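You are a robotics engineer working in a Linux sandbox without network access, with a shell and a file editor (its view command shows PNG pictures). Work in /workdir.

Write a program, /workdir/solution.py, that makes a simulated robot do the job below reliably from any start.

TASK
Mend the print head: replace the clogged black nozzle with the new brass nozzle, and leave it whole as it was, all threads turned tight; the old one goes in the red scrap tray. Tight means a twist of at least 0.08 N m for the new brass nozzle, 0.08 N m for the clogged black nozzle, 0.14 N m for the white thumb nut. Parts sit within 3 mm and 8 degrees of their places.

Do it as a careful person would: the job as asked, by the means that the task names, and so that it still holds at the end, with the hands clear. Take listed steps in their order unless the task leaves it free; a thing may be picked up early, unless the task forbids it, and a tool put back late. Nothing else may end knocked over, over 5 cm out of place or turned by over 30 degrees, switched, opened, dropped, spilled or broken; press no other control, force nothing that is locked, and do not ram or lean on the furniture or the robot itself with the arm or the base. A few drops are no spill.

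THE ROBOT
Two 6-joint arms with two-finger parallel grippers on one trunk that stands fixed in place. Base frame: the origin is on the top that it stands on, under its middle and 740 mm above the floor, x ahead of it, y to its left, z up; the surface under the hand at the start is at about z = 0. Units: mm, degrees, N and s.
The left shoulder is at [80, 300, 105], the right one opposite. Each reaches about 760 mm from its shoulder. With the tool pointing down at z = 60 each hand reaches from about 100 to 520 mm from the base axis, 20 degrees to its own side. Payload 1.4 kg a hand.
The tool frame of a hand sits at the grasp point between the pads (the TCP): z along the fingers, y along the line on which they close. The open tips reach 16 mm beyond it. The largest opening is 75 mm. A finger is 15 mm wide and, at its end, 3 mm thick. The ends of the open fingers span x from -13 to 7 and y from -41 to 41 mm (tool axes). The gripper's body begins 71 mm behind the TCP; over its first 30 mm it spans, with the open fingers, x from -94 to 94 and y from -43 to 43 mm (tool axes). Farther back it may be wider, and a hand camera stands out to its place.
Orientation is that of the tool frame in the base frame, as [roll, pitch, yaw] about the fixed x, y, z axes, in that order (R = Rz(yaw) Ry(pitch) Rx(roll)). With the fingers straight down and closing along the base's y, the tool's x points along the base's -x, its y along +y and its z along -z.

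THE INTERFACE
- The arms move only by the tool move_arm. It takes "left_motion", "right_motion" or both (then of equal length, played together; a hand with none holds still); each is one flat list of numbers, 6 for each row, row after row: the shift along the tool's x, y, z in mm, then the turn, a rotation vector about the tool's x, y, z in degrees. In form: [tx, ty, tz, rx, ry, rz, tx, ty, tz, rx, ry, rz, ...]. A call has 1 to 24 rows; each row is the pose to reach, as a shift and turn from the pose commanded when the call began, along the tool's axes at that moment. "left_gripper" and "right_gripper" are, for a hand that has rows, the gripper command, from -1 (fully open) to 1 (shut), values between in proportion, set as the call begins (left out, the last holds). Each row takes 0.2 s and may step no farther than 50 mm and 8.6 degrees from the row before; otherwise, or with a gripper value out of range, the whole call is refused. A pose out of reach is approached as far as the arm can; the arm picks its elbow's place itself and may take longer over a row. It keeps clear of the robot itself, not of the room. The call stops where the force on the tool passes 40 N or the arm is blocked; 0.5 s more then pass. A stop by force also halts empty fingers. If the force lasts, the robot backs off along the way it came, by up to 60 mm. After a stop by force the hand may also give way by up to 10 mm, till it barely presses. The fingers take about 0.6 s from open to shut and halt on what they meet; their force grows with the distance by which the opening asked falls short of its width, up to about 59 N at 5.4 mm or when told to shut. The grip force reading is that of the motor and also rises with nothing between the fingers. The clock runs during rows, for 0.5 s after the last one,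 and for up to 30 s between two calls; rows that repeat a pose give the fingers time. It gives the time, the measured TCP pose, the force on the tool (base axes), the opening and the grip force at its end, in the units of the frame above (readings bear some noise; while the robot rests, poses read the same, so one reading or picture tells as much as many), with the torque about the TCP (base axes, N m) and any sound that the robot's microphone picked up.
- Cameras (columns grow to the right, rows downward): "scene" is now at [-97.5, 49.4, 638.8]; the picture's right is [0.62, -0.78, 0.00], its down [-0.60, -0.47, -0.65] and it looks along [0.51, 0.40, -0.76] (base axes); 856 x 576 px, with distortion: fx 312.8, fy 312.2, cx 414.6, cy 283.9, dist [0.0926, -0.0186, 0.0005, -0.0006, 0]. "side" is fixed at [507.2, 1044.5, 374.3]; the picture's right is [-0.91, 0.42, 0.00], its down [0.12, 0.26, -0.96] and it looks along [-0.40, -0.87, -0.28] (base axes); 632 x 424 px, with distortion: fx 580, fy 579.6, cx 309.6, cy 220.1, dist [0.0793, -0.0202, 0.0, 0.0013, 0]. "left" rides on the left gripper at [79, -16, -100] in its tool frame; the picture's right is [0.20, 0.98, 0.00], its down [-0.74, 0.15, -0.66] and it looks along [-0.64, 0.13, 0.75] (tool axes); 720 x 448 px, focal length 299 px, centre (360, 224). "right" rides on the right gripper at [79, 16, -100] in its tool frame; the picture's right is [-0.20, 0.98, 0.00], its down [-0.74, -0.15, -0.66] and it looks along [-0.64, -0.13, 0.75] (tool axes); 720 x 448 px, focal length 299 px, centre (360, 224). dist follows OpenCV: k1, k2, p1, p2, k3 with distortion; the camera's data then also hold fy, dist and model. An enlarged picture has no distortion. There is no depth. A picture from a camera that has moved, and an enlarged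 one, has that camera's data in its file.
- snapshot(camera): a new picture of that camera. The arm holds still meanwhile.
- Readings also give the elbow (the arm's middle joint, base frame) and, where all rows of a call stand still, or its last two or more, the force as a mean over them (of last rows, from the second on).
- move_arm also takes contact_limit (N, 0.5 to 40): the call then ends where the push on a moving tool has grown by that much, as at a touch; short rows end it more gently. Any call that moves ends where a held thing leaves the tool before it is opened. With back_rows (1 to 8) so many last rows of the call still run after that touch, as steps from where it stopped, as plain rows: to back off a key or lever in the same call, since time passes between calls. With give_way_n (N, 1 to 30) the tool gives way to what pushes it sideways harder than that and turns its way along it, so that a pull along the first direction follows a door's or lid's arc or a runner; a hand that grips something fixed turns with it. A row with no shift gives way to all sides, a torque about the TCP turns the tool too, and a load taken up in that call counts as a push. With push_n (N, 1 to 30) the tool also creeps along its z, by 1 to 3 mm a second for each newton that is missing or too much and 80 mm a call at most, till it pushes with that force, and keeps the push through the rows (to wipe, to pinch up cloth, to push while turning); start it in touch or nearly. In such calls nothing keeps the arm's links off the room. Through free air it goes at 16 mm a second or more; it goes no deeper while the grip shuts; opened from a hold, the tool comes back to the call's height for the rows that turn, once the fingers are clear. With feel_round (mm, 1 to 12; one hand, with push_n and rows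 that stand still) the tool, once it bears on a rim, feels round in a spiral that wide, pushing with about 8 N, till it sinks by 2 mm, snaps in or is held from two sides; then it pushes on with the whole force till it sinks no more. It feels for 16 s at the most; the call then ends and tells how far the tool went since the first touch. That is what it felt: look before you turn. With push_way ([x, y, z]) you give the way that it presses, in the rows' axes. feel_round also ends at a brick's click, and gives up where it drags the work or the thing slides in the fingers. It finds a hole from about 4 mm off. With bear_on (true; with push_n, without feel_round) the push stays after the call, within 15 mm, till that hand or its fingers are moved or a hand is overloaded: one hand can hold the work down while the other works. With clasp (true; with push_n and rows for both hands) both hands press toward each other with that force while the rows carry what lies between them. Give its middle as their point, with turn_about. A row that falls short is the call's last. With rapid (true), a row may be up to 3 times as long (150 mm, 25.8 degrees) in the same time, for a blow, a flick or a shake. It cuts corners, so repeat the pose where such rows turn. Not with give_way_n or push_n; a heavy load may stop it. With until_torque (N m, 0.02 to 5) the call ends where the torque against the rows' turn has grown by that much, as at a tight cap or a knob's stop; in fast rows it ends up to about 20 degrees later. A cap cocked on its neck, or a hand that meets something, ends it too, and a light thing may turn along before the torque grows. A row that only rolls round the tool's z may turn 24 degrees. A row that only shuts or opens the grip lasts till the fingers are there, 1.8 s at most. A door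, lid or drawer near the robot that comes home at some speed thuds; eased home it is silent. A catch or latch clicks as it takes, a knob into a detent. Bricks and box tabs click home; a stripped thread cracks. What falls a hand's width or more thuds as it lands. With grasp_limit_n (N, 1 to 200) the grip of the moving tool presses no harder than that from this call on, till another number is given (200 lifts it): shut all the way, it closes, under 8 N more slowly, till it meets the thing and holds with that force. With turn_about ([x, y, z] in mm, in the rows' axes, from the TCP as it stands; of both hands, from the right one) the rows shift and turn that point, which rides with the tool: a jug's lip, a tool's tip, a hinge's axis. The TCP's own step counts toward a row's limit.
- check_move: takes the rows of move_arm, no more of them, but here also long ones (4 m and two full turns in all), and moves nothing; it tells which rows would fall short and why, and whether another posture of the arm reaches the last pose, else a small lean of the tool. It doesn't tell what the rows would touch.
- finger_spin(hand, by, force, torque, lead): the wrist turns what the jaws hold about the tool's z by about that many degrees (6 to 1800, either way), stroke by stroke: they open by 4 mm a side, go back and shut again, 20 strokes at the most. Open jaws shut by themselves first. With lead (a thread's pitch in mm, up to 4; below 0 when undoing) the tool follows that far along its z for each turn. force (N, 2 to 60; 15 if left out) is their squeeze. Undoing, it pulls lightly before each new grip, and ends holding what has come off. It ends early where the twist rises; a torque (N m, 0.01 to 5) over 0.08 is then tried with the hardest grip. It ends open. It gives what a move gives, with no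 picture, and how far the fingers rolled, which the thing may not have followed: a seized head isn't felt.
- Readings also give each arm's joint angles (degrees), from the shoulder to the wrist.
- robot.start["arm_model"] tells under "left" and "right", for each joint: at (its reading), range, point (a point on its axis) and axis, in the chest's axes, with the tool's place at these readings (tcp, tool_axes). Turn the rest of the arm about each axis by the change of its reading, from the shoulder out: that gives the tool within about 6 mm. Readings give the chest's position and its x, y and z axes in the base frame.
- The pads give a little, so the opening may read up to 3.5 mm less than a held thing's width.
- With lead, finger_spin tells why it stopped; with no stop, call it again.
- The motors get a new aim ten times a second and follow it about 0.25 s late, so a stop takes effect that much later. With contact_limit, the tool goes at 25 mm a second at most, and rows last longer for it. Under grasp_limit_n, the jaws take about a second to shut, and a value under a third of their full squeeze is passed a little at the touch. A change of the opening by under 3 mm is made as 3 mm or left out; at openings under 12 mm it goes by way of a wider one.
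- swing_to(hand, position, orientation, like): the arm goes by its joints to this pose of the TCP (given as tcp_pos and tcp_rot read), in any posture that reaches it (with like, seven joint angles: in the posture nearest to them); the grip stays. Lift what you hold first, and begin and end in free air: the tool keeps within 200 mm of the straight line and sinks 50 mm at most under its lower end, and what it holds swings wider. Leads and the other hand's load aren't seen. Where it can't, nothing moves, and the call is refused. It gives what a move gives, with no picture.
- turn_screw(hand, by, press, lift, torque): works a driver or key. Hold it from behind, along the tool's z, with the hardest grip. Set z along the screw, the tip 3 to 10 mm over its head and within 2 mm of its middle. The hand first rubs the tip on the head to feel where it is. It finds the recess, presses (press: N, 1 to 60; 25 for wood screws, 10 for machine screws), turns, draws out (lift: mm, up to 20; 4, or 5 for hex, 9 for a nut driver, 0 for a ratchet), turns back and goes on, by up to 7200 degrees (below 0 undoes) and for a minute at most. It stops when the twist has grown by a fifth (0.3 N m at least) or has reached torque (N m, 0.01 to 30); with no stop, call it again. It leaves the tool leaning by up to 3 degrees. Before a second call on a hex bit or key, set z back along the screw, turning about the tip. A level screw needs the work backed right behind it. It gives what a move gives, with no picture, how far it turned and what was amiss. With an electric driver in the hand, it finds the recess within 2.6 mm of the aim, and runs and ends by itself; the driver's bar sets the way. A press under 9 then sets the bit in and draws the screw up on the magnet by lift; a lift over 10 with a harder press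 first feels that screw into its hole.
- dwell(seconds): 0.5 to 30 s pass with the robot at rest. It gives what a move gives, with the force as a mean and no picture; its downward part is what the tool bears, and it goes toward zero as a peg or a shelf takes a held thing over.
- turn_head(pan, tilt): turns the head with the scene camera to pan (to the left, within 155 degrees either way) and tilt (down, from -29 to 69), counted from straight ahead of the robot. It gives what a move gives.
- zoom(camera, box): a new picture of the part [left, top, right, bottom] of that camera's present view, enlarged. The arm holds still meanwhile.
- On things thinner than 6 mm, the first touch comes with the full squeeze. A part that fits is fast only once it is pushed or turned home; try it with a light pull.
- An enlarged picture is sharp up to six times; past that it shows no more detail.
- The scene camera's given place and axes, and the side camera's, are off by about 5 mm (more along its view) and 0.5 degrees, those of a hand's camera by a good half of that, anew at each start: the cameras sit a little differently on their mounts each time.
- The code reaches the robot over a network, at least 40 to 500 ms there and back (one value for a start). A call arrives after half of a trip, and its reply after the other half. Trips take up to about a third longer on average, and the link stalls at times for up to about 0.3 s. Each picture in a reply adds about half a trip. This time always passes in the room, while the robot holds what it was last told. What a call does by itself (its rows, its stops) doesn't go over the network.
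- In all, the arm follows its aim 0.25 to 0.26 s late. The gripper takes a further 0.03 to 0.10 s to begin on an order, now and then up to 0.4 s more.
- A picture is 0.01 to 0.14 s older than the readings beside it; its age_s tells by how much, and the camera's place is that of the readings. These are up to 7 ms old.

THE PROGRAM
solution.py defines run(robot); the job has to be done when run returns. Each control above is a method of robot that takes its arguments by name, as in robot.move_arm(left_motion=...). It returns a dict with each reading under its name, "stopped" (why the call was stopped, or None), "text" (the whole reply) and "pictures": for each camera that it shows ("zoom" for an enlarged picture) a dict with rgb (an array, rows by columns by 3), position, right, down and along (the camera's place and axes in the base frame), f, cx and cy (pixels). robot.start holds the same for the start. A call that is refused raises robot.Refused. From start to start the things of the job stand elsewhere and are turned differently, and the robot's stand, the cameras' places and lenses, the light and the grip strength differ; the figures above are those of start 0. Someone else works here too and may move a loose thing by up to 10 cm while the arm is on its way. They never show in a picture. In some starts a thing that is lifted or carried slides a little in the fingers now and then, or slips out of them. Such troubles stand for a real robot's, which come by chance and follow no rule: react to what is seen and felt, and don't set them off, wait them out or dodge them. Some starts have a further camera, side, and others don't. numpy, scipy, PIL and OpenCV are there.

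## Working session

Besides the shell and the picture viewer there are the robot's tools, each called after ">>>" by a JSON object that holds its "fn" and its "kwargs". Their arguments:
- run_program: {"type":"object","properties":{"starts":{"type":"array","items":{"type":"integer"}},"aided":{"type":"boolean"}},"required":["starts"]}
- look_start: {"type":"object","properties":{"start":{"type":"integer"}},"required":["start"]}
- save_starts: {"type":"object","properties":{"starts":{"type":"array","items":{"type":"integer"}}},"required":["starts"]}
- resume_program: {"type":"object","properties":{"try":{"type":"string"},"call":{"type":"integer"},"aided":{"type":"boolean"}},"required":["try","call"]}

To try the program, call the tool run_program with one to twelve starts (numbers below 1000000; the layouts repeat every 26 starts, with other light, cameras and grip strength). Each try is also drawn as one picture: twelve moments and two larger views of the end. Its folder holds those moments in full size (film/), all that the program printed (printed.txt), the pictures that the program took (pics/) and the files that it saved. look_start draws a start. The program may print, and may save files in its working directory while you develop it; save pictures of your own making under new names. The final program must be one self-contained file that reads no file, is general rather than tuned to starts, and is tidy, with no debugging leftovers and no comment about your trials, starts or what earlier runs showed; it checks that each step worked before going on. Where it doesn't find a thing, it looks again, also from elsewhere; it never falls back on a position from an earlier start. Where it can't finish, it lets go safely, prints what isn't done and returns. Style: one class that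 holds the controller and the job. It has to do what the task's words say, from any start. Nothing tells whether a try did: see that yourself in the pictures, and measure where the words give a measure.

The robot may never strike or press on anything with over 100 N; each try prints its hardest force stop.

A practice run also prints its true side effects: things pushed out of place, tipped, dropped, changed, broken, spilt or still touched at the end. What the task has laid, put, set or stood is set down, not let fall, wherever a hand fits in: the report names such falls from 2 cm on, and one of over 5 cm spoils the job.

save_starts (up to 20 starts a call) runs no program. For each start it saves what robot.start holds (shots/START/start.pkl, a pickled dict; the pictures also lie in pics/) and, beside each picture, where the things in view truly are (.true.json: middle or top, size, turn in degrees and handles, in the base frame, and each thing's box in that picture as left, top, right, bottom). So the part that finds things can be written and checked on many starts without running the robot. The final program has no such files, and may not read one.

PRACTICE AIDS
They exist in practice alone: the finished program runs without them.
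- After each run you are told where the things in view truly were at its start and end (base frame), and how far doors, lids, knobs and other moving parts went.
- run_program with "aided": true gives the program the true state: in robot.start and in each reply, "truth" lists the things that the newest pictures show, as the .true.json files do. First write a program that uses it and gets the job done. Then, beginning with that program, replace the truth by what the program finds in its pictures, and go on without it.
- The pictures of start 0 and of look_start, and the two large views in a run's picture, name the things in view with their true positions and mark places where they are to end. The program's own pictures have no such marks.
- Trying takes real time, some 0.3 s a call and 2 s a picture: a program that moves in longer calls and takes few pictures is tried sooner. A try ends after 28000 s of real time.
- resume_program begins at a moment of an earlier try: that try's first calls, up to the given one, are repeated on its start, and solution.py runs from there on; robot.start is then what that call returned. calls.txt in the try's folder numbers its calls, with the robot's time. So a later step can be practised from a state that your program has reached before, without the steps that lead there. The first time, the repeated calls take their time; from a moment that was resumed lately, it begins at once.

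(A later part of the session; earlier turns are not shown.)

View /workdir/v/a.png

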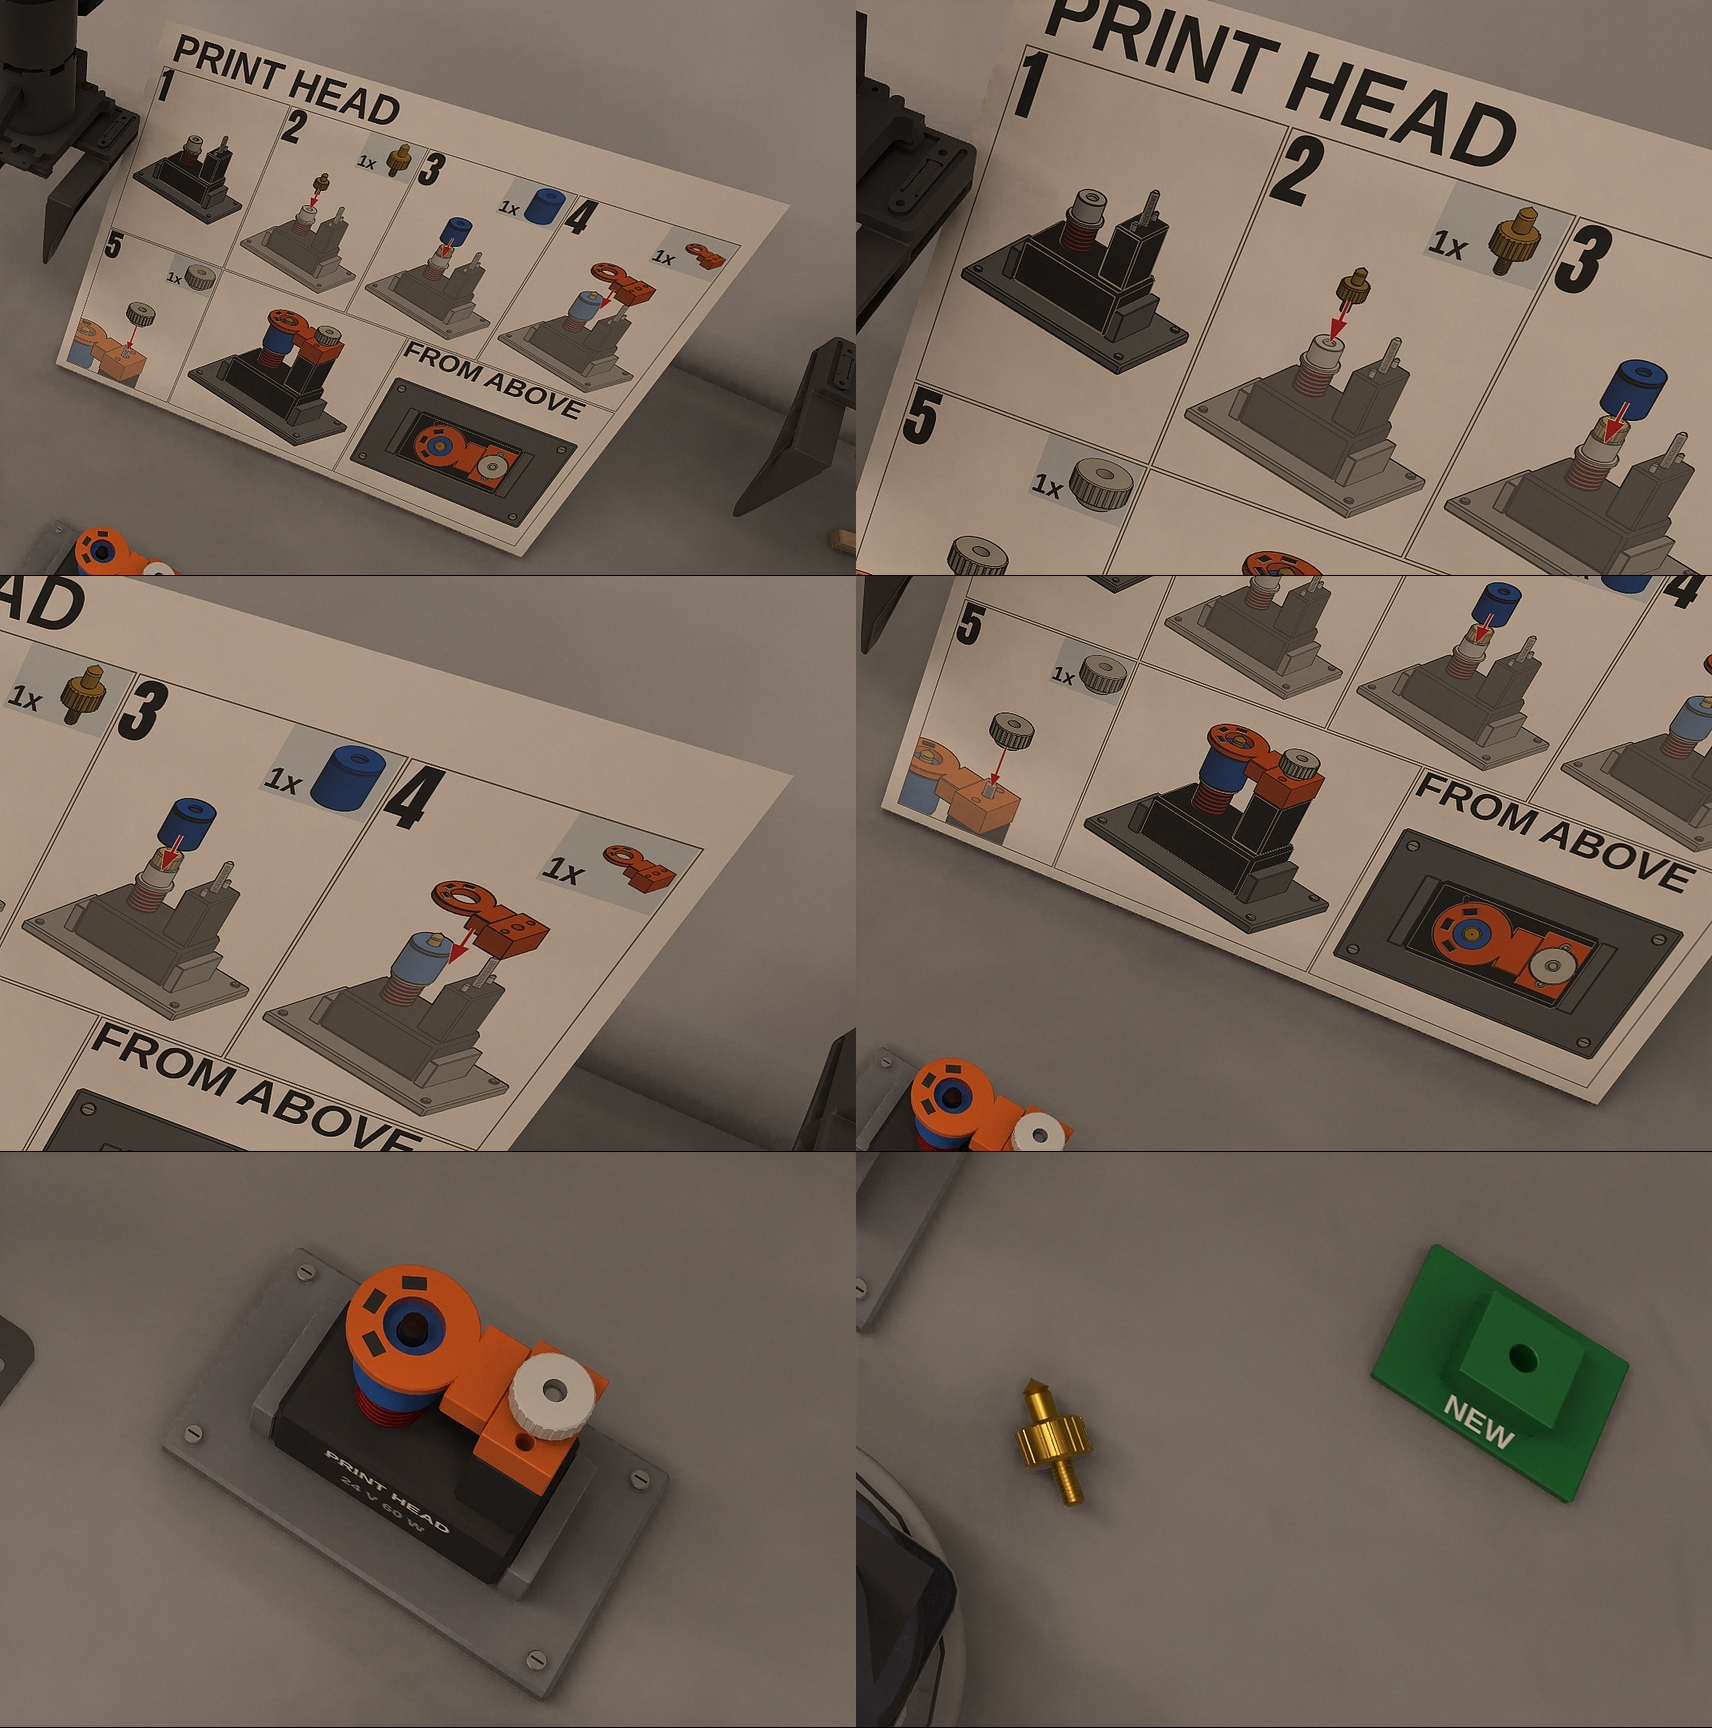

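```bash
cd /workdir; cat > solution.py <<'E'
import numpy as np, os, pickle, sys, time
from scipy.spatial.transform import Rotation as Rot
def run(robot):
    print(os.getcwd(), os.listdir('.'), os.path.exists('/workdir/shots'), sys.version, os.cpu_count())
    print(robot.start['truth'])
    def mv(rows,**k):
        r=robot.move_arm(left_motion=[float(x) for row in rows for x in row],**k)
        print(rows[-1],r['clock'],r['left_tcp_pos'],r['left_tcp_rot'],r['left_joint angles'],r['left_force'],list(r.get('pictures',{})))
        return r
    r=mv([[0,0,-25*i,0,0,0] for i in range(1,4)])
    print(r['text']); print(r.keys())
    r=robot.check_move(left_motion=[100,0,0,0,0,0, 100,0,0,0,0,150, -500,0,0,0,0,0]); print(r)
    r=robot.swing_to(hand='left',position=[300,320,200],orientation=[180,0,180]); print(r['text'])
    for ax in range(3):
        for s in [1]*6+[-1]*12+[1]*6:
            row=[0]*6; row[ax]=2*s
            mv([row])
    r=robot.dwell(seconds=2);print(r['text'])
    r=robot.snapshot(camera='left');print(r['text'],r.keys())
E
```

```text
(no output)
```

>>> {"fn": "run_program", "kwargs": {"starts": [1], "aided": true}}

```text
start 1: the program crashed; ended at 1 s after 3 calls; force stops 0; side effects: none; picture: runs/004_start1/film.png
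truly, at the start (base frame, mm): fan duct middle [287.0, 317.0, 90.0], turned -135.0 degrees; new brass nozzle middle [132.0, 200.0, 9.0], turned -22.0 degrees; heater sock middle [299.0, 329.0, 80.0], turned -135.0 degrees; white thumb nut middle [269.0, 299.0, 105.0], turned -135.0 degrees; clogged black nozzle middle [299.0, 329.0, 86.0], turned -135.0 degrees; red scrap tray inside top [433.0, 566.0, 4.0], turned -145.0 degrees; print head leaflet middle [527.0, 148.0, 133.0], turned -132.0 degrees; brass brush middle [194.0, -363.0, 9.0], turned -123.0 degrees; red scrap tray middle [433.0, 566.0, 14.0], turned -145.0 degrees; nozzle stand middle [156.0, 114.0, 9.0], turned -128.0 degrees
truly, at the end (base frame, mm): fan duct middle [287.0, 317.0, 90.0], turned -135.0 degrees; new brass nozzle middle [132.0, 200.0, 9.0], turned -22.0 degrees; heater sock middle [299.0, 329.0, 80.0], turned -135.0 degrees; white thumb nut middle [269.0, 299.0, 105.0], turned -135.0 degrees; clogged black nozzle middle [299.0, 329.0, 86.0], turned -135.0 degrees; red scrap tray inside top [433.0, 566.0, 4.0], turned -145.0 degrees; print head leaflet middle [527.0, 148.0, 133.0], turned -132.0 degrees; brass brush middle [194.0, -363.0, 9.0], turned -123.0 degrees; red scrap tray middle [433.0, 566.0, 14.0], turned -145.0 degrees; nozzle stand middle [156.0, 114.0, 9.0], turned -128.0 degrees
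tool's z of", 'chest position', 'chest axes', 'head pan, tilt', 'truth', 'pictures'])
{'stopped': None, 'text': 'left hand would fall short: row 2, 3 (row 2: joint 6 at its end (1 is at the shoulder); short by 1.0 mm and 22.0 degrees; no clear posture reaches the last pose from here)', 'left hand would fall short': 'row 2, 3 (row 2: joint 6 at its end (1 is at the shoulder); short by 1.0 mm and 22.0 degrees; no clear posture reaches the last pose from here)', 'truth': [{'name': 'fan duct', 'centre': [287.0, 317.0, 90.0], 'size': [72.0, 38.0, 16.0], 'yaw': -135.0, 'tilt': 0, 'foot_top_z': [82.0, 98.0]}, {'name': 'new brass nozzle', 'centre': [132.0, 200.0, 9.0], 'size': [18.0, 18.0, 33.0], 'yaw': -22.0, 'tilt': 90, 'foot_top_z': [0.0, 18.0]}, {'name': 'heater sock', 'centre': [299.0, 329.0, 80.0], 'size': [28.0, 28.0, 27.0], 'yaw': -135.0, 'tilt': 0, 'foot_top_z': [66.0, 93.0]}, {'name': 'white thumb nut', 'centre': [269.0, 299.0, 105.0], 'size': [22.0, 22.0, 13.0], 'yaw': -135.0, 'tilt': 0, 'foot_top_z': [98.0, 111.0]}, {'name': 'clogged black nozzle', 'centre': [299.0, 329.0, 86.0], 'size': [18.0, 18.0, 33.0], 'yaw': -135.0, 'tilt': 0, 'foot_top_z': [69.0, 102.0]}, {'name': 'red scrap tray inside', 'top': [433.0, 566.0, 4.0], 'size': [100.0, 70.0], 'yaw': -145.0}, {'name': 'print head leaflet', 'centre': [527.0, 148.0, 133.0], 'size': [420.0, 193.0, 265.0], 'yaw': -132.0, 'tilt': 0, 'foot_top_z': [0.0, 265.0]}, {'name': 'brass brush', 'centre': [194.0, -363.0, 9.0], 'size': [160.0, 14.0, 18.0], 'yaw': -123.0, 'tilt': 0, 'foot_top_z': [0.0, 18.0]}, {'name': 'red scrap tray', 'centre': [433.0, 566.0, 14.0], 'size': [110.0, 80.0, 28.0], 'yaw': -145.0, 'tilt': 0, 'foot_top_z': [0.0, 28.0]}, {'name': 'nozzle stand', 'centre': [156.0, 114.0, 9.0], 'size': [56.0, 44.0, 17.0],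 'yaw': -128.0, 'tilt': 0, 'foot_top_z': [0.0, 17.0]}], 'pictures': {}}
Traceback (most recent call last):
  File "solution.py", line 13, in run
    r=robot.swing_to(hand='left',position=[300,320,200],orientation=[180,0,180]); print(r['text'])
Refused: it found no way there; nothing moved
```

```bash
cd /workdir; cut -c1-900 runs/004_start1/printed.txt | head -40
```

```text
/workdir/runs/004_start1 ['.link', 'solution.py', 'printed.txt', 'pics'] True 3.13.15 (main, Aug  5 2026, 12:25:43) [GCC 15.3.0] 2
[{'name': 'fan duct', 'centre': [287.0, 317.0, 90.0], 'size': [72.0, 38.0, 16.0], 'yaw': -135.0, 'tilt': 0, 'foot_top_z': [82.0, 98.0]}, {'name': 'new brass nozzle', 'centre': [132.0, 200.0, 9.0], 'size': [18.0, 18.0, 33.0], 'yaw': -22.0, 'tilt': 90, 'foot_top_z': [0.0, 18.0]}, {'name': 'heater sock', 'centre': [299.0, 329.0, 80.0], 'size': [28.0, 28.0, 27.0], 'yaw': -135.0, 'tilt': 0, 'foot_top_z': [66.0, 93.0]}, {'name': 'white thumb nut', 'centre': [269.0, 299.0, 105.0], 'size': [22.0, 22.0, 13.0], 'yaw': -135.0, 'tilt': 0, 'foot_top_z': [98.0, 111.0]}, {'name': 'clogged black nozzle', 'centre': [299.0, 329.0, 86.0], 'size': [18.0, 18.0, 33.0], 'yaw': -135.0, 'tilt': 0, 'foot_top_z': [69.0, 102.0]}, {'name': 'red scrap tray inside', 'top': [433.0, 566.0, 4.0], 'size': [100.0, 70.0], 'yaw': -145.0}, {'name': 'print head leaflet', 'centre': [527.0, 148.0, 133.0], 'size': [420.0, 193.0, 
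[0, 0, -75, 0, 0, 0] 1.0 [399.0, 296.3, 156.0] [-179.6, 0.9, -179.6] [0.3, 25.2, 0.0, 66.4, 87.5, 89.6, 0.8] [-8.4, -0.2, -5.1] []
clock: 1.0
left_tcp_pos: [399.0, 296.3, 156.0]
left_tcp_rot: [-179.6, 0.9, -179.6]
left_force: [-8.4, -0.2, -5.1]
left_torque: [-0.04, -0.06, 0.01]
left_grip_width: 75.2
left_grasp_force: 0.0
left_joint angles: [0.3, 25.2, 0.0, 66.4, 87.5, 89.6, 0.8]
left_elbow: [192.0, 298.9, 344.1]
left hand out of reach, approached as far as the arm can: row 2 (row 2: joint 4 at its end (1 is at the shoulder); short by 25.0 mm and 0.0 degrees)
right_tcp_pos: [300.9, -241.2, 130.2]
right_tcp_rot: [179.4, 0.3, -179.5]
right_force: [0.8, 0.6, 1.0]
right_torque: [0.02, -0.02, 0.03]
right_grip_width: 75.2
right_grasp_force: 0.1
right_joint angles: [11.4, 3.7, 0.0, 99.6, 76.4, 89.5, 10.9]
right_elbow: [96.0, -292.7, 368.0]
left joints allow a turn about the tool's z of: [120.0, -120.0]
chest position: [-0.2, 0.2, 104.9]
chest axes: [[1.0, 0.0, 0.0], [0.0, 1.0, 0.0], [0.0, 0.0, 1.0]]
head pan, tilt: [18.3, 48.0]
dict_keys(['stopped', 'text', 'clock', 'left_tcp_pos', 'left_tcp_rot', 'left_force', 'left_torque', 'left_grip_width', 'left_grasp_force', 'left_joint angles', 'left_elbow', 'left hand out of reach, approached as far as the arm can', 'right_tcp_pos', 'right_tcp_rot', 'right_force', 'right_torque', 'right_grip_width', 'right_grasp_force', 'right_joint angles', 'right_elbow', "left joints allow a turn about the tool's z of", 'chest position', 'chest axes', 'head pan, tilt', 'truth', 'pictures'])
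{'stopped': None, 'text': 'left hand would fall short: row 2, 3 (row 2: joint 6 at its end (1 is at the shoulder); short by 1.0 mm and 22.0 degrees; no clear posture reaches the last pose from here)', 'left hand would fall short': 'row 2, 3 (row 2: joint 6 at its end (1 is at the shoulder); short by 1.0 mm and 22.0 degrees; no clear posture reaches the last pose from here)', 'truth': [{'name': 'fan duct', 'centre': [287.0, 317.0, 90.0], 'size': [72.0, 38.0, 16.0], 'yaw': -135.0, 'tilt': 0, 'foot_top_z': [82.0, 98.0]}, {'name': 'new brass nozzle', 'centre': [132.0, 200.0, 9.0], 'size': [18.0, 18.0, 33.0], 'yaw': -22.0, 'tilt': 90, 'foot_top_z': [0.0, 18.0]}, {'name': 'heater sock', 'centre': [299.0, 329.0, 80.0], 'size': [28.0, 28.0, 27.0], 'yaw': -135.0, 'tilt': 0, 'foot_top_z': [66.0, 93.0]}, {'name': 'white thumb nut', 'centre': [269.0, 299.0, 105.0], 'size': [22.0, 22.0, 13.0], 'yaw':
Traceback (most recent call last):
  File "solution.py", line 13, in run
    r=robot.swing_to(hand='left',position=[300,320,200],orientation=[180,0,180]); print(r['text'])
Refused: it found no way there; nothing moved
```

```bash
cd /workdir; mkdir -p dev; cat > dev/kin.py <<'E'
import numpy as np
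from scipy.spatial.transform import Rotation as Rot
USED=[0,1,3,4,5,6]
def rotv(v): return Rot.from_rotvec(v).as_matrix()
def logr(R): return Rot.from_matrix(R).as_rotvec()
def pose(R=np.eye(3),p=(0,0,0)):
    T=np.eye(4);T[:3,:3]=R;T[:3,3]=p;return T
def inv(T):
    return pose(T[:3,:3].T,-T[:3,:3].T@T[:3,3])
def rpy(r): return Rot.from_euler('xyz',r,degrees=True).as_matrix()
class Arm:
    def __init__(s,start,hand):
        m=start['arm_model'][hand]
        s.q0=np.array(m['at'])[USED]; s.lim=np.array(m['range'])[USED]
        s.pt=np.array(m['point'])[USED]+[0,0,105.]
        s.ax=np.array(m['axis'])[USED]; s.ax/=np.linalg.norm(s.ax,axis=1)[:,None]
        s.T0=pose(Rot.from_matrix(np.array(m['tool_axes']).T).as_matrix(),np.array(m['tcp'])+[0,0,105.])
    def frames(s,q):
        T=np.eye(4);out=[]
        for i in range(6):
            R=rotv(s.ax[i]*np.radians(q[i]-s.q0[i]))
            T=T@pose(R,s.pt[i]-R@s.pt[i]);out.append(T)
        return out
    def fk(s,q): return s.frames(q)[-1]@s.T0
    def jac(s,q):
        F=s.frames(q);T=F[-1]@s.T0;J=np.zeros((6,6))
        for i in range(6):
            a=F[i][:3,:3]@s.ax[i];p=F[i][:3,:3]@s.pt[i]+F[i][:3,3]
            J[:3,i]=np.cross(a,T[:3,3]-p);J[3:,i]=a
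        return T,J
    def ik(s,T,q):
        q=np.array(q,float)
        for _ in range(60):
            C,J=s.jac(q);e=np.r_[T[:3,3]-C[:3,3],logr(T[:3,:3]@C[:3,:3].T)]
            if np.abs(e[:3]).max()<1e-3 and np.abs(e[3:]).max()<1e-5: return q
            W=np.r_[1,1,1,200,200,200.]
            d=np.degrees(np.linalg.solve((J.T*W**2)@J+1e0*np.eye(6),(J.T*W**2)@e))
            q+=d*min(1,20/np.abs(d).max())
        return None
E
cat > dev/t1.py <<'E'
import pickle,sys;sys.path.insert(0,'/workdir/dev')
from kin import *
np.set_printoptions(precision=2,suppress=True,linewidth=150)
for s in (0,5):
  d=pickle.load(open(f'/workdir/shots/{s}/start.pkl','rb'))
  for h in('left','right'):
    a=Arm(d,h);q=np.array([0,0,90,90,90,0.]);F=a.frames(q)
    print(h);print(np.array([np.r_[F[i][:3,:3]@a.pt[i]+F[i][:3,3],F[i][:3,:3]@a.ax[i]] for i in range(6)]));print(a.fk(q))
a=Arm(d,'left')
for r in range(100,560,40):
    o=[]
    for z in (10,60,100,130,160,190):
        q=a.ik(pose(rpy([180,0,180]),[60+r,300,z]),[0,10,90,70,90,0])
        o.append('   ---      ' if q is None else '%4.0f%4.0f%4.0f'%tuple(q[1:4]))
    print(r,' | '.join(o))
E
python3 dev/t1.py
```

```text
left
[[ 60.   300.    64.1    0.     0.    -1.  ]
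 [ 80.   300.01 105.    -0.     1.     0.  ]
 [ 79.95 300.01 369.03  -0.     1.     0.  ]
 [324.98 299.96 429.    -0.     1.     0.  ]
 [364.53 299.98 354.96   1.     0.    -0.  ]
 [325.02 300.02 319.7    0.    -0.     1.  ]]
[[ -1.    -0.    -0.   280.92]
 [ -0.     1.     0.   299.99]
 [  0.     0.    -1.   188.75]
 [  0.     0.     0.     1.  ]]
right
[[  60.   -300.     64.1     0.      0.      1.  ]
 [  80.   -299.97  105.      0.      1.      0.  ]
 [  80.   -299.94  369.08    0.      1.     -0.  ]
 [ 325.   -299.95  429.07    0.      1.      0.  ]
 [ 364.47 -300.    354.99   -1.      0.      0.  ]
 [ 324.98 -300.    319.77   -0.      0.     -1.  ]]
[[  -1.      0.     -0.    280.93]
 [   0.      1.      0.   -299.97]
 [   0.      0.     -1.    188.72]
 [   0.      0.      0.      1.  ]]
left
[[ 60.   300.    64.1    0.     0.    -1.  ]
 [ 80.   299.96 105.    -0.     1.    -0.  ]
 [ 79.93 300.   369.04  -0.     1.    -0.  ]
 [325.   300.   429.05  -0.     1.     0.  ]
 [364.44 300.02 355.05   1.     0.    -0.  ]
 [324.95 300.04 319.75  -0.    -0.     1.  ]]
[[ -1.     0.     0.   281.  ]
 [  0.     1.     0.   299.99]
 [ -0.     0.    -1.   188.79]
 [  0.     0.     0.     1.  ]]
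right
[[  60.   -300.     64.1     0.      0.      1.  ]
 [  80.   -299.98  105.     -0.      1.      0.  ]
 [  79.95 -299.93  369.07   -0.      1.     -0.  ]
 [ 324.95 -299.94  429.02   -0.      1.     -0.  ]
 [ 364.47 -300.    355.01   -1.     -0.      0.  ]
 [ 324.99 -299.94  319.71   -0.      0.     -1.  ]]
[[  -1.     -0.     -0.    280.97]
 [  -0.      1.      0.   -299.99]
 [   0.      0.     -1.    188.75]
 [   0.      0.      0.      1.  ]]
100  -25 150  54 |  -28 141  68 |  -29 132  77 |  -29 125  84 |  -27 117  90 |  -25 109  96
140  -14 144  50 |  -18 135  63 |  -19 126  73 |  -19 119  80 |  -19 112  87 |  -17 104  93
180   -4 136  48 |   -9 127  61 |  -10 120  71 |  -11 113  78 |  -10 106  84 |   -9  98  91
220    5 127  48 |    0 119  60 |   -1 112  70 |   -2 105  77 |   -1  98  83 |   -0  90  90
260   13 117  50 |    9 110  61 |    7 103  70 |    7  96  77 |    7  89  84 |    9  80  91
300   21 107  52 |   17 100  63 |   16  92  72 |   16  85  79 |   17  78  86 |   18  68  93
340   29  95  56 |   26  88  67 |   25  80  75 |   25  72  82 |   27  63  90 |   30  52  99
380   37  81  61 |   35  73  72 |   35  64  81 |   37  55  88 |   40  42  98 |    ---      
420   47  64  69 |   47  54  79 |   49  40  91 |    ---       |    ---       |    ---      
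460   62  37  81 |    ---       |    ---       |    ---       |    ---       |    ---      
500    ---       |    ---       |    ---       |    ---       |    ---       |    ---      
540    ---       |    ---       |    ---       |    ---       |    ---       |    ---      
```

```bash
cd /workdir; cat > solution.py <<'E'
import numpy as np, os, pickle, sys, time
sys.path.insert(0,'/workdir/dev')
from kin import *
np.set_printoptions(precision=2,suppress=True,linewidth=200)
def run(robot):
    arm=Arm(robot.start,'left')
    r=robot.start
    def meas(r): return pose(rpy(r['left_tcp_rot']),r['left_tcp_pos'])
    def qq(r): return np.array(r['left_joint angles'])[USED]
    r=robot.swing_to(hand='left',position=[300,420,140],orientation=[180,0,180]); print(r['text'])
    C=pose(rpy([180,0,180]),[300,420,140])
    qc=arm.ik(C,qq(r))
    def goq(q,tag='',extra=0):
        nonlocal C
        T=arm.fk(q);D=inv(C)@T
        row=list(D[:3,3])+list(np.degrees(logr(D[:3,:3])))
        n=int(max(1,np.ceil(np.linalg.norm(row[:3])/25),np.ceil(np.linalg.norm(row[3:])/6)))
        r=robot.move_arm(left_motion=[float(x*min(n,i+1)/n) for i in range(n+extra) for x in row])
        C=T
        print(tag,r['clock'],'cmd',q-qc,'err',qq(r)-q,'dp',meas(r)[:3,3]-T[:3,3],r['left_force'],r['stopped'])
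        return r
    print(qc,qq(r)-qc)
    for j in range(6):
        print('joint',j)
        for d in [.5,1,1.5,2,3,4,3.5,3,2.5,2,1,0]:
            q=qc.copy();q[j]-=d
            goq(q)
    for i in range(3):
        r=robot.dwell(seconds=1);print(qq(r)-qc)
E
```

```text
(no output)
```

>>> {"fn": "run_program", "kwargs": {"starts": [1]}}

```text
start 1: the program ran to its end; ended at 60 s after 76 calls; force stops 0; side effects: none; picture: runs/005_start1/film.png
truly, at the start (base frame, mm): fan duct middle [287.0, 317.0, 90.0], turned -135.0 degrees; new brass nozzle middle [132.0, 200.0, 9.0], turned -22.0 degrees; heater sock middle [299.0, 329.0, 80.0], turned -135.0 degrees; white thumb nut middle [269.0, 299.0, 105.0], turned -135.0 degrees; clogged black nozzle middle [299.0, 329.0, 86.0], turned -135.0 degrees; red scrap tray inside top [433.0, 566.0, 4.0], turned -145.0 degrees; print head leaflet middle [527.0, 148.0, 133.0], turned -132.0 degrees; brass brush middle [194.0, -363.0, 9.0], turned -123.0 degrees; red scrap tray middle [433.0, 566.0, 14.0], turned -145.0 degrees; nozzle stand middle [156.0, 114.0, 9.0], turned -128.0 degrees
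truly, at the end (base frame, mm): fan duct middle [287.0, 317.0, 90.0], turned -135.0 degrees; new brass nozzle middle [132.0, 200.0, 9.0], turned -22.0 degrees; heater sock middle [299.0, 329.0, 80.0], turned -135.0 degrees; white thumb nut middle [269.0, 299.0, 105.0], turned -135.0 degrees; clogged black nozzle middle [299.0, 329.0, 86.0], turned -135.0 degrees; red scrap tray inside top [433.0, 566.0, 4.0], turned -145.0 degrees; brass brush middle [194.0, -363.0, 9.0], turned -123.0 degrees; red scrap tray middle [433.0, 566.0, 14.0], turned -145.0 degrees; print head leaflet middle [527.0, 148.0, 133.0], turned -132.0 degrees; nozzle stand middle [156.0, 114.0, 9.0], turned -128.0 degrees
-2.0, -1.7, -2.0] None
 41.9 cmd [ 0.  0.  0.  0. -4.  0.] err [-0.1  -0.14  0.11 -0.26  0.5   0.21] dp [-0.43  1.62 -0.01] [-1.6, -1.0, -1.3] None
 42.7 cmd [ 0.   0.   0.   0.  -3.5  0. ] err [ 0.   -0.24  0.31 -0.26 -0.    0.21] dp [-0.06 -0.42 -0.37] [3.9, 1.6, 2.1] None
 43.4 cmd [ 0.  0.  0.  0. -3.  0.] err [ 0.1  -0.14  0.21 -0.26 -0.4   0.21] dp [ 0.4  -1.56 -0.33] [-2.9, -0.5, -2.8] None
 44.2 cmd [ 0.   0.   0.   0.  -2.5  0. ] err [ 0.   -0.24  0.21 -0.26 -0.4   0.21] dp [ 0.47 -1.6  -0.11] [3.9, 1.2, 1.8] None
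 44.9 cmd [ 0.  0.  0.  0. -2.  0.] err [ 0.2  -0.14  0.21 -0.26 -0.4   0.21] dp [ 0.84 -2.14 -0.3 ] [-1.9, -0.3, -2.6] None
 45.7 cmd [ 0.  0.  0.  0. -1.  0.] err [ 0.1   0.16 -0.29  0.04 -0.7   0.21] dp [ 2.27 -2.12  0.27] [-6.8, -2.2, -2.7] None
 46.7 cmd [0. 0. 0. 0. 0. 0.] err [ 0.2   0.06 -0.19  0.04 -0.4   0.21] dp [ 1.3 -1.8  0.2] [-0.3, 0.0, -1.2] None
joint 5
 47.4 cmd [ 0.   0.   0.   0.   0.  -0.5] err [ 0.1   0.06 -0.19  0.14 -0.4   0.71] dp [ 1.2  -1.88  0.3 ] [-2.1, -1.3, -2.3] None
 48.2 cmd [ 0.  0.  0.  0.  0. -1.] err [ 0.2   0.06 -0.19  0.04 -0.3   0.81] dp [ 1.29 -2.07  0.3 ] [2.1, 1.3, 0.5] None
 48.9 cmd [ 0.   0.   0.   0.   0.  -1.5] err [ 0.1   0.06 -0.19  0.04 -0.3   0.71] dp [ 0.68 -1.35  0.3 ] [2.0, 1.0, 1.6] None
 49.7 cmd [ 0.  0.  0.  0.  0. -2.] err [ 0.1   0.06 -0.19  0.04 -0.2   0.91] dp [ 0.67 -1.54  0.3 ] [2.5, 0.5, 2.1] None
 50.4 cmd [ 0.  0.  0.  0.  0. -3.] err [-0.1   0.06 -0.19  0.04 -0.3   0.71] dp [ 0.64 -1.    0.3 ] [2.7, 1.6, 0.9] None
 51.2 cmd [ 0.  0.  0.  0.  0. -4.] err [ 0.1   0.06 -0.09  0.04 -0.2   0.91] dp [ 0.69 -1.57  0.2 ] [3.0, 1.8, 2.6] None
 52.0 cmd [ 0.   0.   0.   0.   0.  -3.5] err [ 0.1   0.06 -0.09  0.04 -0.2   0.31] dp [ 0.72 -1.19  0.2 ] [2.6, 1.1, 0.6] None
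 52.7 cmd [ 0.  0.  0.  0.  0. -3.] err [ 0.1   0.06 -0.09  0.04 -0.2  -0.09] dp [ 0.84 -1.    0.2 ] [0.4, -0.6, 0.2] None
 53.5 cmd [ 0.   0.   0.   0.   0.  -2.5] err [-0.1   0.06 -0.09  0.04 -0.3  -0.59] dp [ 0.26 -0.02 -0.1 ] [4.6, 1.3, 2.4] None
 54.2 cmd [ 0.  0.  0.  0.  0. -2.] err [ 0.1   0.06 -0.09  0.14 -0.2  -0.49] dp [ 0.47 -0.54  0.1 ] [-2.9, -0.9, -3.1] None
 55.0 cmd [ 0.  0.  0.  0.  0. -1.] err [-0.1   0.06 -0.09  0.04 -0.3  -0.79] dp [0.09 0.23 0.1 ] [3.0, 2.7, 1.7] None
 55.7 cmd [0. 0. 0. 0. 0. 0.] err [ 0.2   0.06 -0.09  0.14 -0.2  -0.69] dp [ 0.5 -0.8  0.2] [1.7, 0.4, -1.0] None
[ 0.2   0.06 -0.09  0.14 -0.2  -0.49]
[ 0.2   0.06 -0.09  0.14 -0.2  -0.49]
[ 0.2  -0.04 -0.09  0.14 -0.2  -0.49]
```

```bash
cd /workdir; tail -n +23 runs/005_start1/printed.txt | head -58 | sed 's/  */ /g; s/None//' | cut -c1-150
```

```text
 1.8 cmd [-0.5 0. 0. 0. 0. 0. ] err [0.3 0.06 0.11 0.14 0.3 0.51] dp [-0.34 -1.39 -0.5 ] [3.5, 0.0, -0.4] 
 2.5 cmd [-1. 0. 0. 0. 0. 0.] err [ 0. -0.04 0.31 0.04 0.2 0.21] dp [-1.27 -0.17 -0.7 ] [6.4, 1.6, 1.6] 
 3.3 cmd [-1.5 0. 0. 0. 0. 0. ] err [ 0.3 -0.04 0.31 0.04 0.3 0.21] dp [-0.58 -1.44 -0.5 ] [2.9, 0.1, 0.1] 
 4.1 cmd [-2. 0. 0. 0. 0. 0.] err [ 0.4 0.06 -0.09 0.14 0.3 0.31] dp [ 0.83 -1.3 0.3 ] [-3.2, -2.3, -1.9] 
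 4.8 cmd [-3. 0. 0. 0. 0. 0.] err [ 0.2 0.06 -0.09 0.14 0.2 0.21] dp [ 0.31 -0.4 0.4 ] [-0.6, -1.1, 0.1] 
 5.6 cmd [-4. 0. 0. 0. 0. 0.] err [ 0.4 -0.04 -0.09 0.04 0.3 0.31] dp [ 0.76 -0.95 0.6 ] [2.5, 0.1, 1.4] 
 6.3 cmd [-3.5 0. 0. 0. 0. 0. ] err [-0.1 -0.04 0.01 0.04 0.2 0.21] dp [-0.73 0.97 0.2 ] [2.8, 1.0, 1.9] 
 7.1 cmd [-3. 0. 0. 0. 0. 0.] err [0.1 0.06 0.01 0.04 0.3 0.21] dp [-0.19 0.3 -0.1 ] [0.7, 2.0, 3.4] 
 7.8 cmd [-2.5 0. 0. 0. 0. 0. ] err [-0.1 0.06 0.01 0.04 0.3 0.31] dp [-0.84 0.75 -0.1 ] [-5.2, -1.8, -2.6] 
 8.6 cmd [-2. 0. 0. 0. 0. 0.] err [ 0. -0.04 0.01 0.04 0.3 0.21] dp [-0.57 0.6 0.3 ] [3.7, 2.1, 3.6] 
 9.4 cmd [-1. 0. 0. 0. 0. 0.] err [-0.2 0.06 -0.09 0.14 0.2 0.21] dp [-0.77 0.93 0.2 ] [-2.6, -0.1, -1.8] 
 10.1 cmd [0. 0. 0. 0. 0. 0.] err [0. 0.06 0.01 0.04 0.2 0.21] dp [-0.1 0.4 0.3] [-2.3, -0.6, -1.1] 
joint 1
 10.9 cmd [ 0. -0.5 0. 0. 0. 0. ] err [0. 0.36 0.01 0.04 0.2 0.21] dp [-0.31 0.62 -1.16] [3.0, 1.5, -0.4] 
 11.6 cmd [ 0. -1. 0. 0. 0. 0.] err [ 0. 0.56 -0.09 0.14 0.2 0.21] dp [ 0.2 0.45 -2.12] [0.7, -0.3, -2.7] 
 12.4 cmd [ 0. -1.5 0. 0. 0. 0. ] err [0. 0.16 0.11 0.04 0.2 0.21] dp [-0.48 0.39 -0.67] [4.9, 2.0, 1.8] 
 13.2 cmd [ 0. -2. 0. 0. 0. 0.] err [0. 0.46 0.01 0.04 0.2 0.21] dp [-0.34 0.63 -1.73] [0.6, -0.6, -2.8] 
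 13.9 cmd [ 0. -3. 0. 0. 0. 0.] err [-0.1 -0.04 0.01 0.04 0.2 0.21] dp [-0.5 0.75 0.08] [4.9, 1.6, 2.9] 
 14.7 cmd [ 0. -4. 0. 0. 0. 0.] err [0.1 0.06 0.11 0.04 0.2 0.21] dp [-0.3 -0.01 -0.8 ] [4.9, 2.4, 3.4] 
 15.4 cmd [ 0. -3.5 0. 0. 0. 0. ] err [ 0. -0.34 0.31 -0.06 0.3 0.21] dp [-1.31 -0.19 0.64] [1.7, 1.3, 2.0] 
 16.2 cmd [ 0. -3. 0. 0. 0. 0.] err [-0.1 -0.34 0.11 0.04 0.2 0.21] dp [-1. 0.45 0.88] [-2.9, -1.5, -1.6] 
 16.9 cmd [ 0. -2.5 0. 0. 0. 0. ] err [ 0.2 -0.44 0.11 -0.06 0.2 0.21] dp [-0.68 -0.41 1.43] [-1.3, 0.6, 1.7] 
 17.7 cmd [ 0. -2. 0. 0. 0. 0.] err [-0.1 -0.64 0.21 0.04 0.2 0.21] dp [-1.54 0.23 1.87] [0.4, -0.8, 2.0] 
 18.4 cmd [ 0. -1. 0. 0. 0. 0.] err [-0.1 -0.24 0.21 0.04 0.2 0.21] dp [-1.3 0.05 0.58] [-4.8, -2.5, -3.9] 
 19.2 cmd [0. 0. 0. 0. 0. 0.] err [ 0.2 -0.34 0.11 0.04 0.2 0.21] dp [-0.8 -0.6 1. ] [-4.6, -0.9, -1.7] 
joint 2
 20.0 cmd [ 0. 0. -0.5 0. 0. 0. ] err [ 0.1 -0.24 0.31 0.04 0.2 0.21] dp [-1.61 -0.57 0.15] [-4.0, -1.3, -2.9] 
 20.7 cmd [ 0. 0. -1. 0. 0. 0.] err [ 0.2 -0.14 0.31 0.04 0.2 0.21] dp [-0.91 -0.53 -0.42] [-4.3, -1.2, -2.7] 
 21.5 cmd [ 0. 0. -1.5 0. 0. 0. ] err [ 0.2 -0.04 0.21 0.04 0.2 0.21] dp [-0.5 -0.48 -0.51] [-5.7, -1.9, -3.6] 
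 22.2 cmd [ 0. 0. -2. 0. 0. 0.] err [ 0.2 -0.04 0.01 0.04 0.2 0.21] dp [ 0.14 -0.33 -0.11] [-5.1, -2.1, -2.8] 
 23.0 cmd [ 0. 0. -3. 0. 0. 0.] err [ 0. -0.04 0.01 0.04 0.2 0.21] dp [-0.45 0.3 -0.07] [-3.8, -1.8, -3.3] 
 23.8 cmd [ 0. 0. -4. 0. 0. 0.] err [ 0.1 -0.04 0.11 0.04 0.2 0.21] dp [-0.38 -0.05 -0.39] [-2.9, -1.4, -3.9] 
 24.5 cmd [ 0. 0. -3.5 0. 0. 0. ] err [ 0. -0.04 -0.19 0.04 0.2 0.21] dp [0.22 0.67 0.68] [-1.6, -0.2, -0.5] 
 25.3 cmd [ 0. 0. -3. 0. 0. 0.] err [ 0.1 -0.14 0.01 -0.06 0.2 0.21] dp [-0.05 -0.2 0.23] [4.3, 2.6, 2.4] 
 26.0 cmd [ 0. 0. -2.5 0. 0. 0. ] err [ 0. -0.04 -0.29 0.04 0.2 0.21] dp [0.88 0.93 1.77] [-0.7, 0.0, 1.4] 
 26.8 cmd [ 0. 0. -2. 0. 0. 0.] err [ 0.2 0.06 -0.39 0.04 0.2 0.21] dp [1.54 0.47 1.59] [-0.2, 0.0, 2.2] 
 27.5 cmd [ 0. 0. -1. 0. 0. 0.] err [-0.1 -0.04 -0.19 0.04 0.2 0.21] dp [-0.11 0.87 0.78] [5.2, 1.1, 2.6] 
 28.3 cmd [0. 0. 0. 0. 0. 0.] err [ 0.2 -0.14 0.01 0.04 0.2 0.21] dp [-0.2 -0.3 0.5] [2.6, 1.1, 2.5] 
joint 3
 29.1 cmd [ 0. 0. 0. -0.5 0. 0. ] err [ 0. -0.14 0.01 0.44 0.2 0.21] dp [-2.23 -0.42 0.44] [-0.5, 0.9, 0.1] 
 29.8 cmd [ 0. 0. 0. -1. 0. 0.] err [ 0.1 -0.14 0.11 0.44 0.2 0.21] dp [-2.17 -0.73 0.67] [5.5, 2.2, 2.9] 
 30.6 cmd [ 0. 0. 0. -1.5 0. 0. ] err [ 0.1 -0.04 -0.09 0.74 0.2 0.21] dp [-2.71 -1.25 1.08] [-4.7, -2.2, -3.3] 
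 31.3 cmd [ 0. 0. 0. -2. 0. 0.] err [ 0.1 -0.04 0.01 0.54 0.2 0.21] dp [-2.25 -0.87 0.77] [3.5, 1.3, 2.7] 
 32.1 cmd [ 0. 0. 0. -3. 0. 0.] err [ 0.1 -0.14 0.01 0.64 0.2 0.21] dp [-2.44 -1.12 0.79] [5.9, 2.1, 1.0] 
 32.8 cmd [ 0. 0. 0. -4. 0. 0.] err [ 0.1 -0.04 -0.09 0.94 0.2 0.21] dp [-3.23 -1.46 0.84] [-4.5, -2.8, -2.8] 
 33.6 cmd [ 0. 0. 0. -3.5 0. 0. ] err [ 0.1 -0.04 0.01 0.14 0.2 0.21] dp [-0.68 -0.44 0.33] [3.1, 1.1, 2.1] 
 34.4 cmd [ 0. 0. 0. -3. 0. 0.] err [-0.1 -0.04 0.11 -0.16 0.2 0.21] dp [-0.14 0.88 -0.31] [-2.8, -2.4, -2.2] 
 35.1 cmd [ 0. 0. 0. -2.5 0. 0. ] err [ 0.1 -0.24 0.21 -0.46 0.2 0.21] dp [1.01 0.31 0.04] [4.4, 2.3, 2.1] 
 35.9 cmd [ 0. 0. 0. -2. 0. 0.] err [ 0. -0.24 0.21 -0.36 0.1 0.21] dp [ 0.45 0.23 -0.03] [3.3, 0.5, 0.1] 
 36.6 cmd [ 0. 0. 0. -1. 0. 0.] err [-0.1 -0.24 0.31 -0.56 0.2 0.21] dp [ 0.93 1.17 -0.33] [1.2, -0.4, -0.5] 
 37.4 cmd [0. 0. 0. 0. 0. 0.] err [-0.1 -0.24 0.31 -0.46 0.2 0.21] dp [ 0.5 1. -0.5] [-1.2, -1.6, -1.8] 
joint 4
 38.1 cmd [ 0. 0. 0. 0. -0.5 0. ] err [ 0.1 -0.14 0.11 -0.16 0.6 0.21] dp [-0.47 1.44 -0.06] [-5.4, -2.3, -2.8] 
 38.9 cmd [ 0. 0. 0. 0. -1. 0.] err [ 0.1 -0.14 0.11 -0.26 0.6 0.21] dp [-0.33 1.48 0.07] [-2.8, -0.4, -1.4] 
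 39.6 cmd [ 0. 0. 0. 0. -1.5 0. ] err [ 0. -0.14 0.11 -0.26 0.6 0.21] dp [-0.4 1.42 -0.01] [-2.0, -0.5, -1.2] 
 40.4 cmd [ 0. 0. 0. 0. -2. 0.] err [ 0. -0.14 0.11 -0.26 0.5 0.21] dp [-0.26 1.56 0.1 ] [-1.8, -0.7, -1.4] 
 41.2 cmd [ 0. 0. 0. 0. -3. 0.] err [-0.1 -0.14 0.11 -0.26 0.5 0.21] dp [-0.5 1.84 0.07] [-2.0, -1.7, -2.0] 
 41.9 cmd [ 0. 0. 0. 0. -4. 0.] err [-0.1 -0.14 0.11 -0.26 0.5 0.21] dp [-0.43 1.62 -0.01] [-1.6, -1.0, -1.3] 
```

```bash
cd /workdir; cat > dev/h.py <<'E'
import numpy as np, pickle, cv2
from kin import *
np.set_printoptions(precision=2,suppress=True,linewidth=200)
def proj(p,P):
    d=np.atleast_2d(P)-p['position'];x=d@p['right']/(d@p['along']);y=d@p['down']/(d@p['along'])
    if 'dist' in p:
        k1,k2,p1,p2,k3=p['dist'];r=x*x+y*y;g=1+k1*r+k2*r*r+k3*r**3
        x,y=x*g+2*p1*x*y+p2*(r+2*x*x),y*g+p1*(r+2*y*y)+2*p2*x*y
    return np.c_[p['cx']+p['f']*x,p['cy']+p.get('fy',p['f'])*y]
def down(yaw,lean=0,az=0):
    "tool down; camera towards azimuth yaw"
    return rotv(np.radians(lean)*np.array([np.sin(np.radians(az)),-np.cos(np.radians(az)),0]))@rpy([180,0,yaw])
class H:
    def __init__(s,robot,hand,start=None):
        s.r=robot;s.hand=hand;s.last=robot.start;s.n=0
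        st=robot.start if 'arm_model' in robot.start else pickle.load(open('/workdir/shots/0/start.pkl','rb'))
        s.arm=Arm(st,hand);s.C=s.meas();s.truth={}
        s.note(robot.start)
    def note(s,r):
        if s.hand+'_tcp_pos' in r: s.last=r
        for t in r.get('truth',[]): s.truth[t['name']]=t
        return r
    def meas(s): return pose(rpy(s.last[s.hand+'_tcp_rot']),s.last[s.hand+'_tcp_pos'])
    def q(s): return np.array(s.last[s.hand+'_joint angles'])[USED]
    def go(s,T,step=25,grip=None,hold=0,**k):
        D=inv(s.C)@T;t=D[:3,3];w=np.degrees(logr(D[:3,:3]))
        n=int(max(1,np.ceil(np.linalg.norm(t)/step),np.ceil(np.linalg.norm(w)/8)))
        if n+hold>24:
            s.go(s.C@pose(rotv(np.radians(w/2)),t/2),step,grip,**k);return s.go(T,step,grip,hold,**k)
        k[s.hand+'_motion']=[float(x*min(n,i+1)/n) for i in range(n+hold) for x in np.r_[t,w]]
        if grip is not None:k[s.hand+'_gripper']=grip
        r=s.note(s.r.move_arm(**k));s.C=T
        if r['stopped'] or 'out of reach' in r['text']:
            print('STOP',r['stopped'],[l for l in r['text'].split('\n') if 'reach' in l]);s.C=s.meas()
        return r
    def say(s,tag=''):
        r=s.last;h=s.hand
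        print(tag,r['clock'],r[h+'_tcp_pos'],r[h+'_tcp_rot'],'F',r[h+'_force'],'T',r[h+'_torque'],'w',r[h+'_grip_width'],r[h+'_grasp_force'],
          [l for l in r['text'].split('\n') if not any(l.startswith(x) for x in('clock','left_','right_','chest','head','left joints','right joints'))])
    def pic(s,cam=None,box=None,at=None,half=60,tag=''):
        cam=cam or s.hand
        if at is not None:
            if cam==s.hand:
                p=s.r.start['pictures'][cam] if cam in s.r.start['pictures'] else None
                M=s.meas();sg=-1 if cam=='left' else 1
                p=dict(position=M[:3,:3]@[79,16*sg,-100]+M[:3,3],right=M[:3,:3]@[-.2*sg,.98,0],down=M[:3,:3]@[-.74,-.15*sg,-.66],along=M[:3,:3]@[-.64,-.13*sg,.75],f=299.,cx=360,cy=224);W,Hh=720,448
            else:
                p=s.r.start['pictures'][cam];Hh,W=p['rgb'].shape[:2]
            u=proj(p,at)[0];k=min(half*p['f']/np.linalg.norm(np.array(at)-p['position']),Hh/2-1);kw=k*W/Hh
            u=np.clip(u,[kw,k],[W-kw,Hh-k]);box=[int(u[0]-kw),int(u[1]-k),int(u[0]+kw),int(u[1]+k)]
        r=s.r.zoom(camera=cam,box=box) if box else s.r.snapshot(camera=cam)
        s.note(r);p=r['pictures']['zoom' if box else cam]
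        p=dict(p,cam=cam,box=box,tcp=s.meas(),q=s.q(),width=s.last[s.hand+'_grip_width'],hand=s.hand,truth=dict(s.truth),tag=tag,force=s.last[s.hand+'_force'])
        pickle.dump(p,open('p%03d.pkl'%s.n,'wb'));s.n+=1
        return p
E
cat > dev/mont.py <<'E'
import sys,pickle,glob,cv2,numpy as np
def mont(ims,out='/workdir/v/a.png',cols=2,w=None):
    if w: ims=[cv2.resize(i,(w,i.shape[0]*w//i.shape[1]),interpolation=cv2.INTER_AREA) for i in ims]
    h=max(i.shape[0] for i in ims);w=max(i.shape[1] for i in ims);rows=-(-len(ims)//cols)
    M=np.zeros((rows*h,cols*w,3),np.uint8)
    for k,i in enumerate(ims): M[k//cols*h:k//cols*h+i.shape[0],k%cols*w:k%cols*w+i.shape[1]]=i
    cv2.imwrite(out,M[...,::-1])
def load(run,n): return pickle.load(open(glob.glob('/workdir/runs/%03d_*/p%03d.pkl'%(run,n))[0],'rb'))
if __name__=='__main__':
    run=int(sys.argv[1]);cols=int(sys.argv[2]);w=int(sys.argv[3]);ims=[]
    for a in sys.argv[4:]:
        for n in (range(int(a.split('-')[0]),int(a.split('-')[1])+1) if '-' in a else [int(a)]):
            p=load(run,n);i=p['rgb'].copy();cv2.putText(i,'%d %s'%(n,p.get('tag','')),(5,25),0,.8,(255,255,0),2);ims.append(i)
    mont(ims,cols=cols,w=w)
E
cat > solution.py <<'E'
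import sys;sys.path.insert(0,'/workdir/dev')
from h import *
def run(robot):
    t={x['name']:x for x in robot.start['truth']}
    c=np.array(t['fan duct']['centre']);hand='left' if c[1]>0 else 'right'
    h=H(robot,hand);base=np.array([60,300 if hand=='left' else -300,0])
    az=np.degrees(np.arctan2(*(base-c)[1::-1]))
    r=robot.snapshot(camera=hand);print(r['text'],r.keys())
    h.pic('side',at=c-[0,0,35],half=65)
    T=h.C.copy();T[2,3]=150;h.go(T)
    for a in (0,45,90,115,60,0,-45,-90,-115,-50,0):
        u=np.array([np.cos(np.radians(az+a)),np.sin(np.radians(az+a)),0])
        h.go(pose(down(az+a),c*[1,1,0]+[0,0,150]+u*10),hold=1);h.say(a)
        h.pic()
        h.pic(at=c-[0,0,35],half=75)
    h.pic(box=[240,130,480,280])
    h.go(h.C,grip=-0.4,hold=3);h.pic(box=[240,130,480,280])
    h.go(h.C,grip=0.4,hold=3);h.pic(box=[290,130,430,220])
    h.go(h.C,grip=1,hold=3);h.pic(box=[290,130,430,220]);h.say()
E
```

```text
(no output)
```

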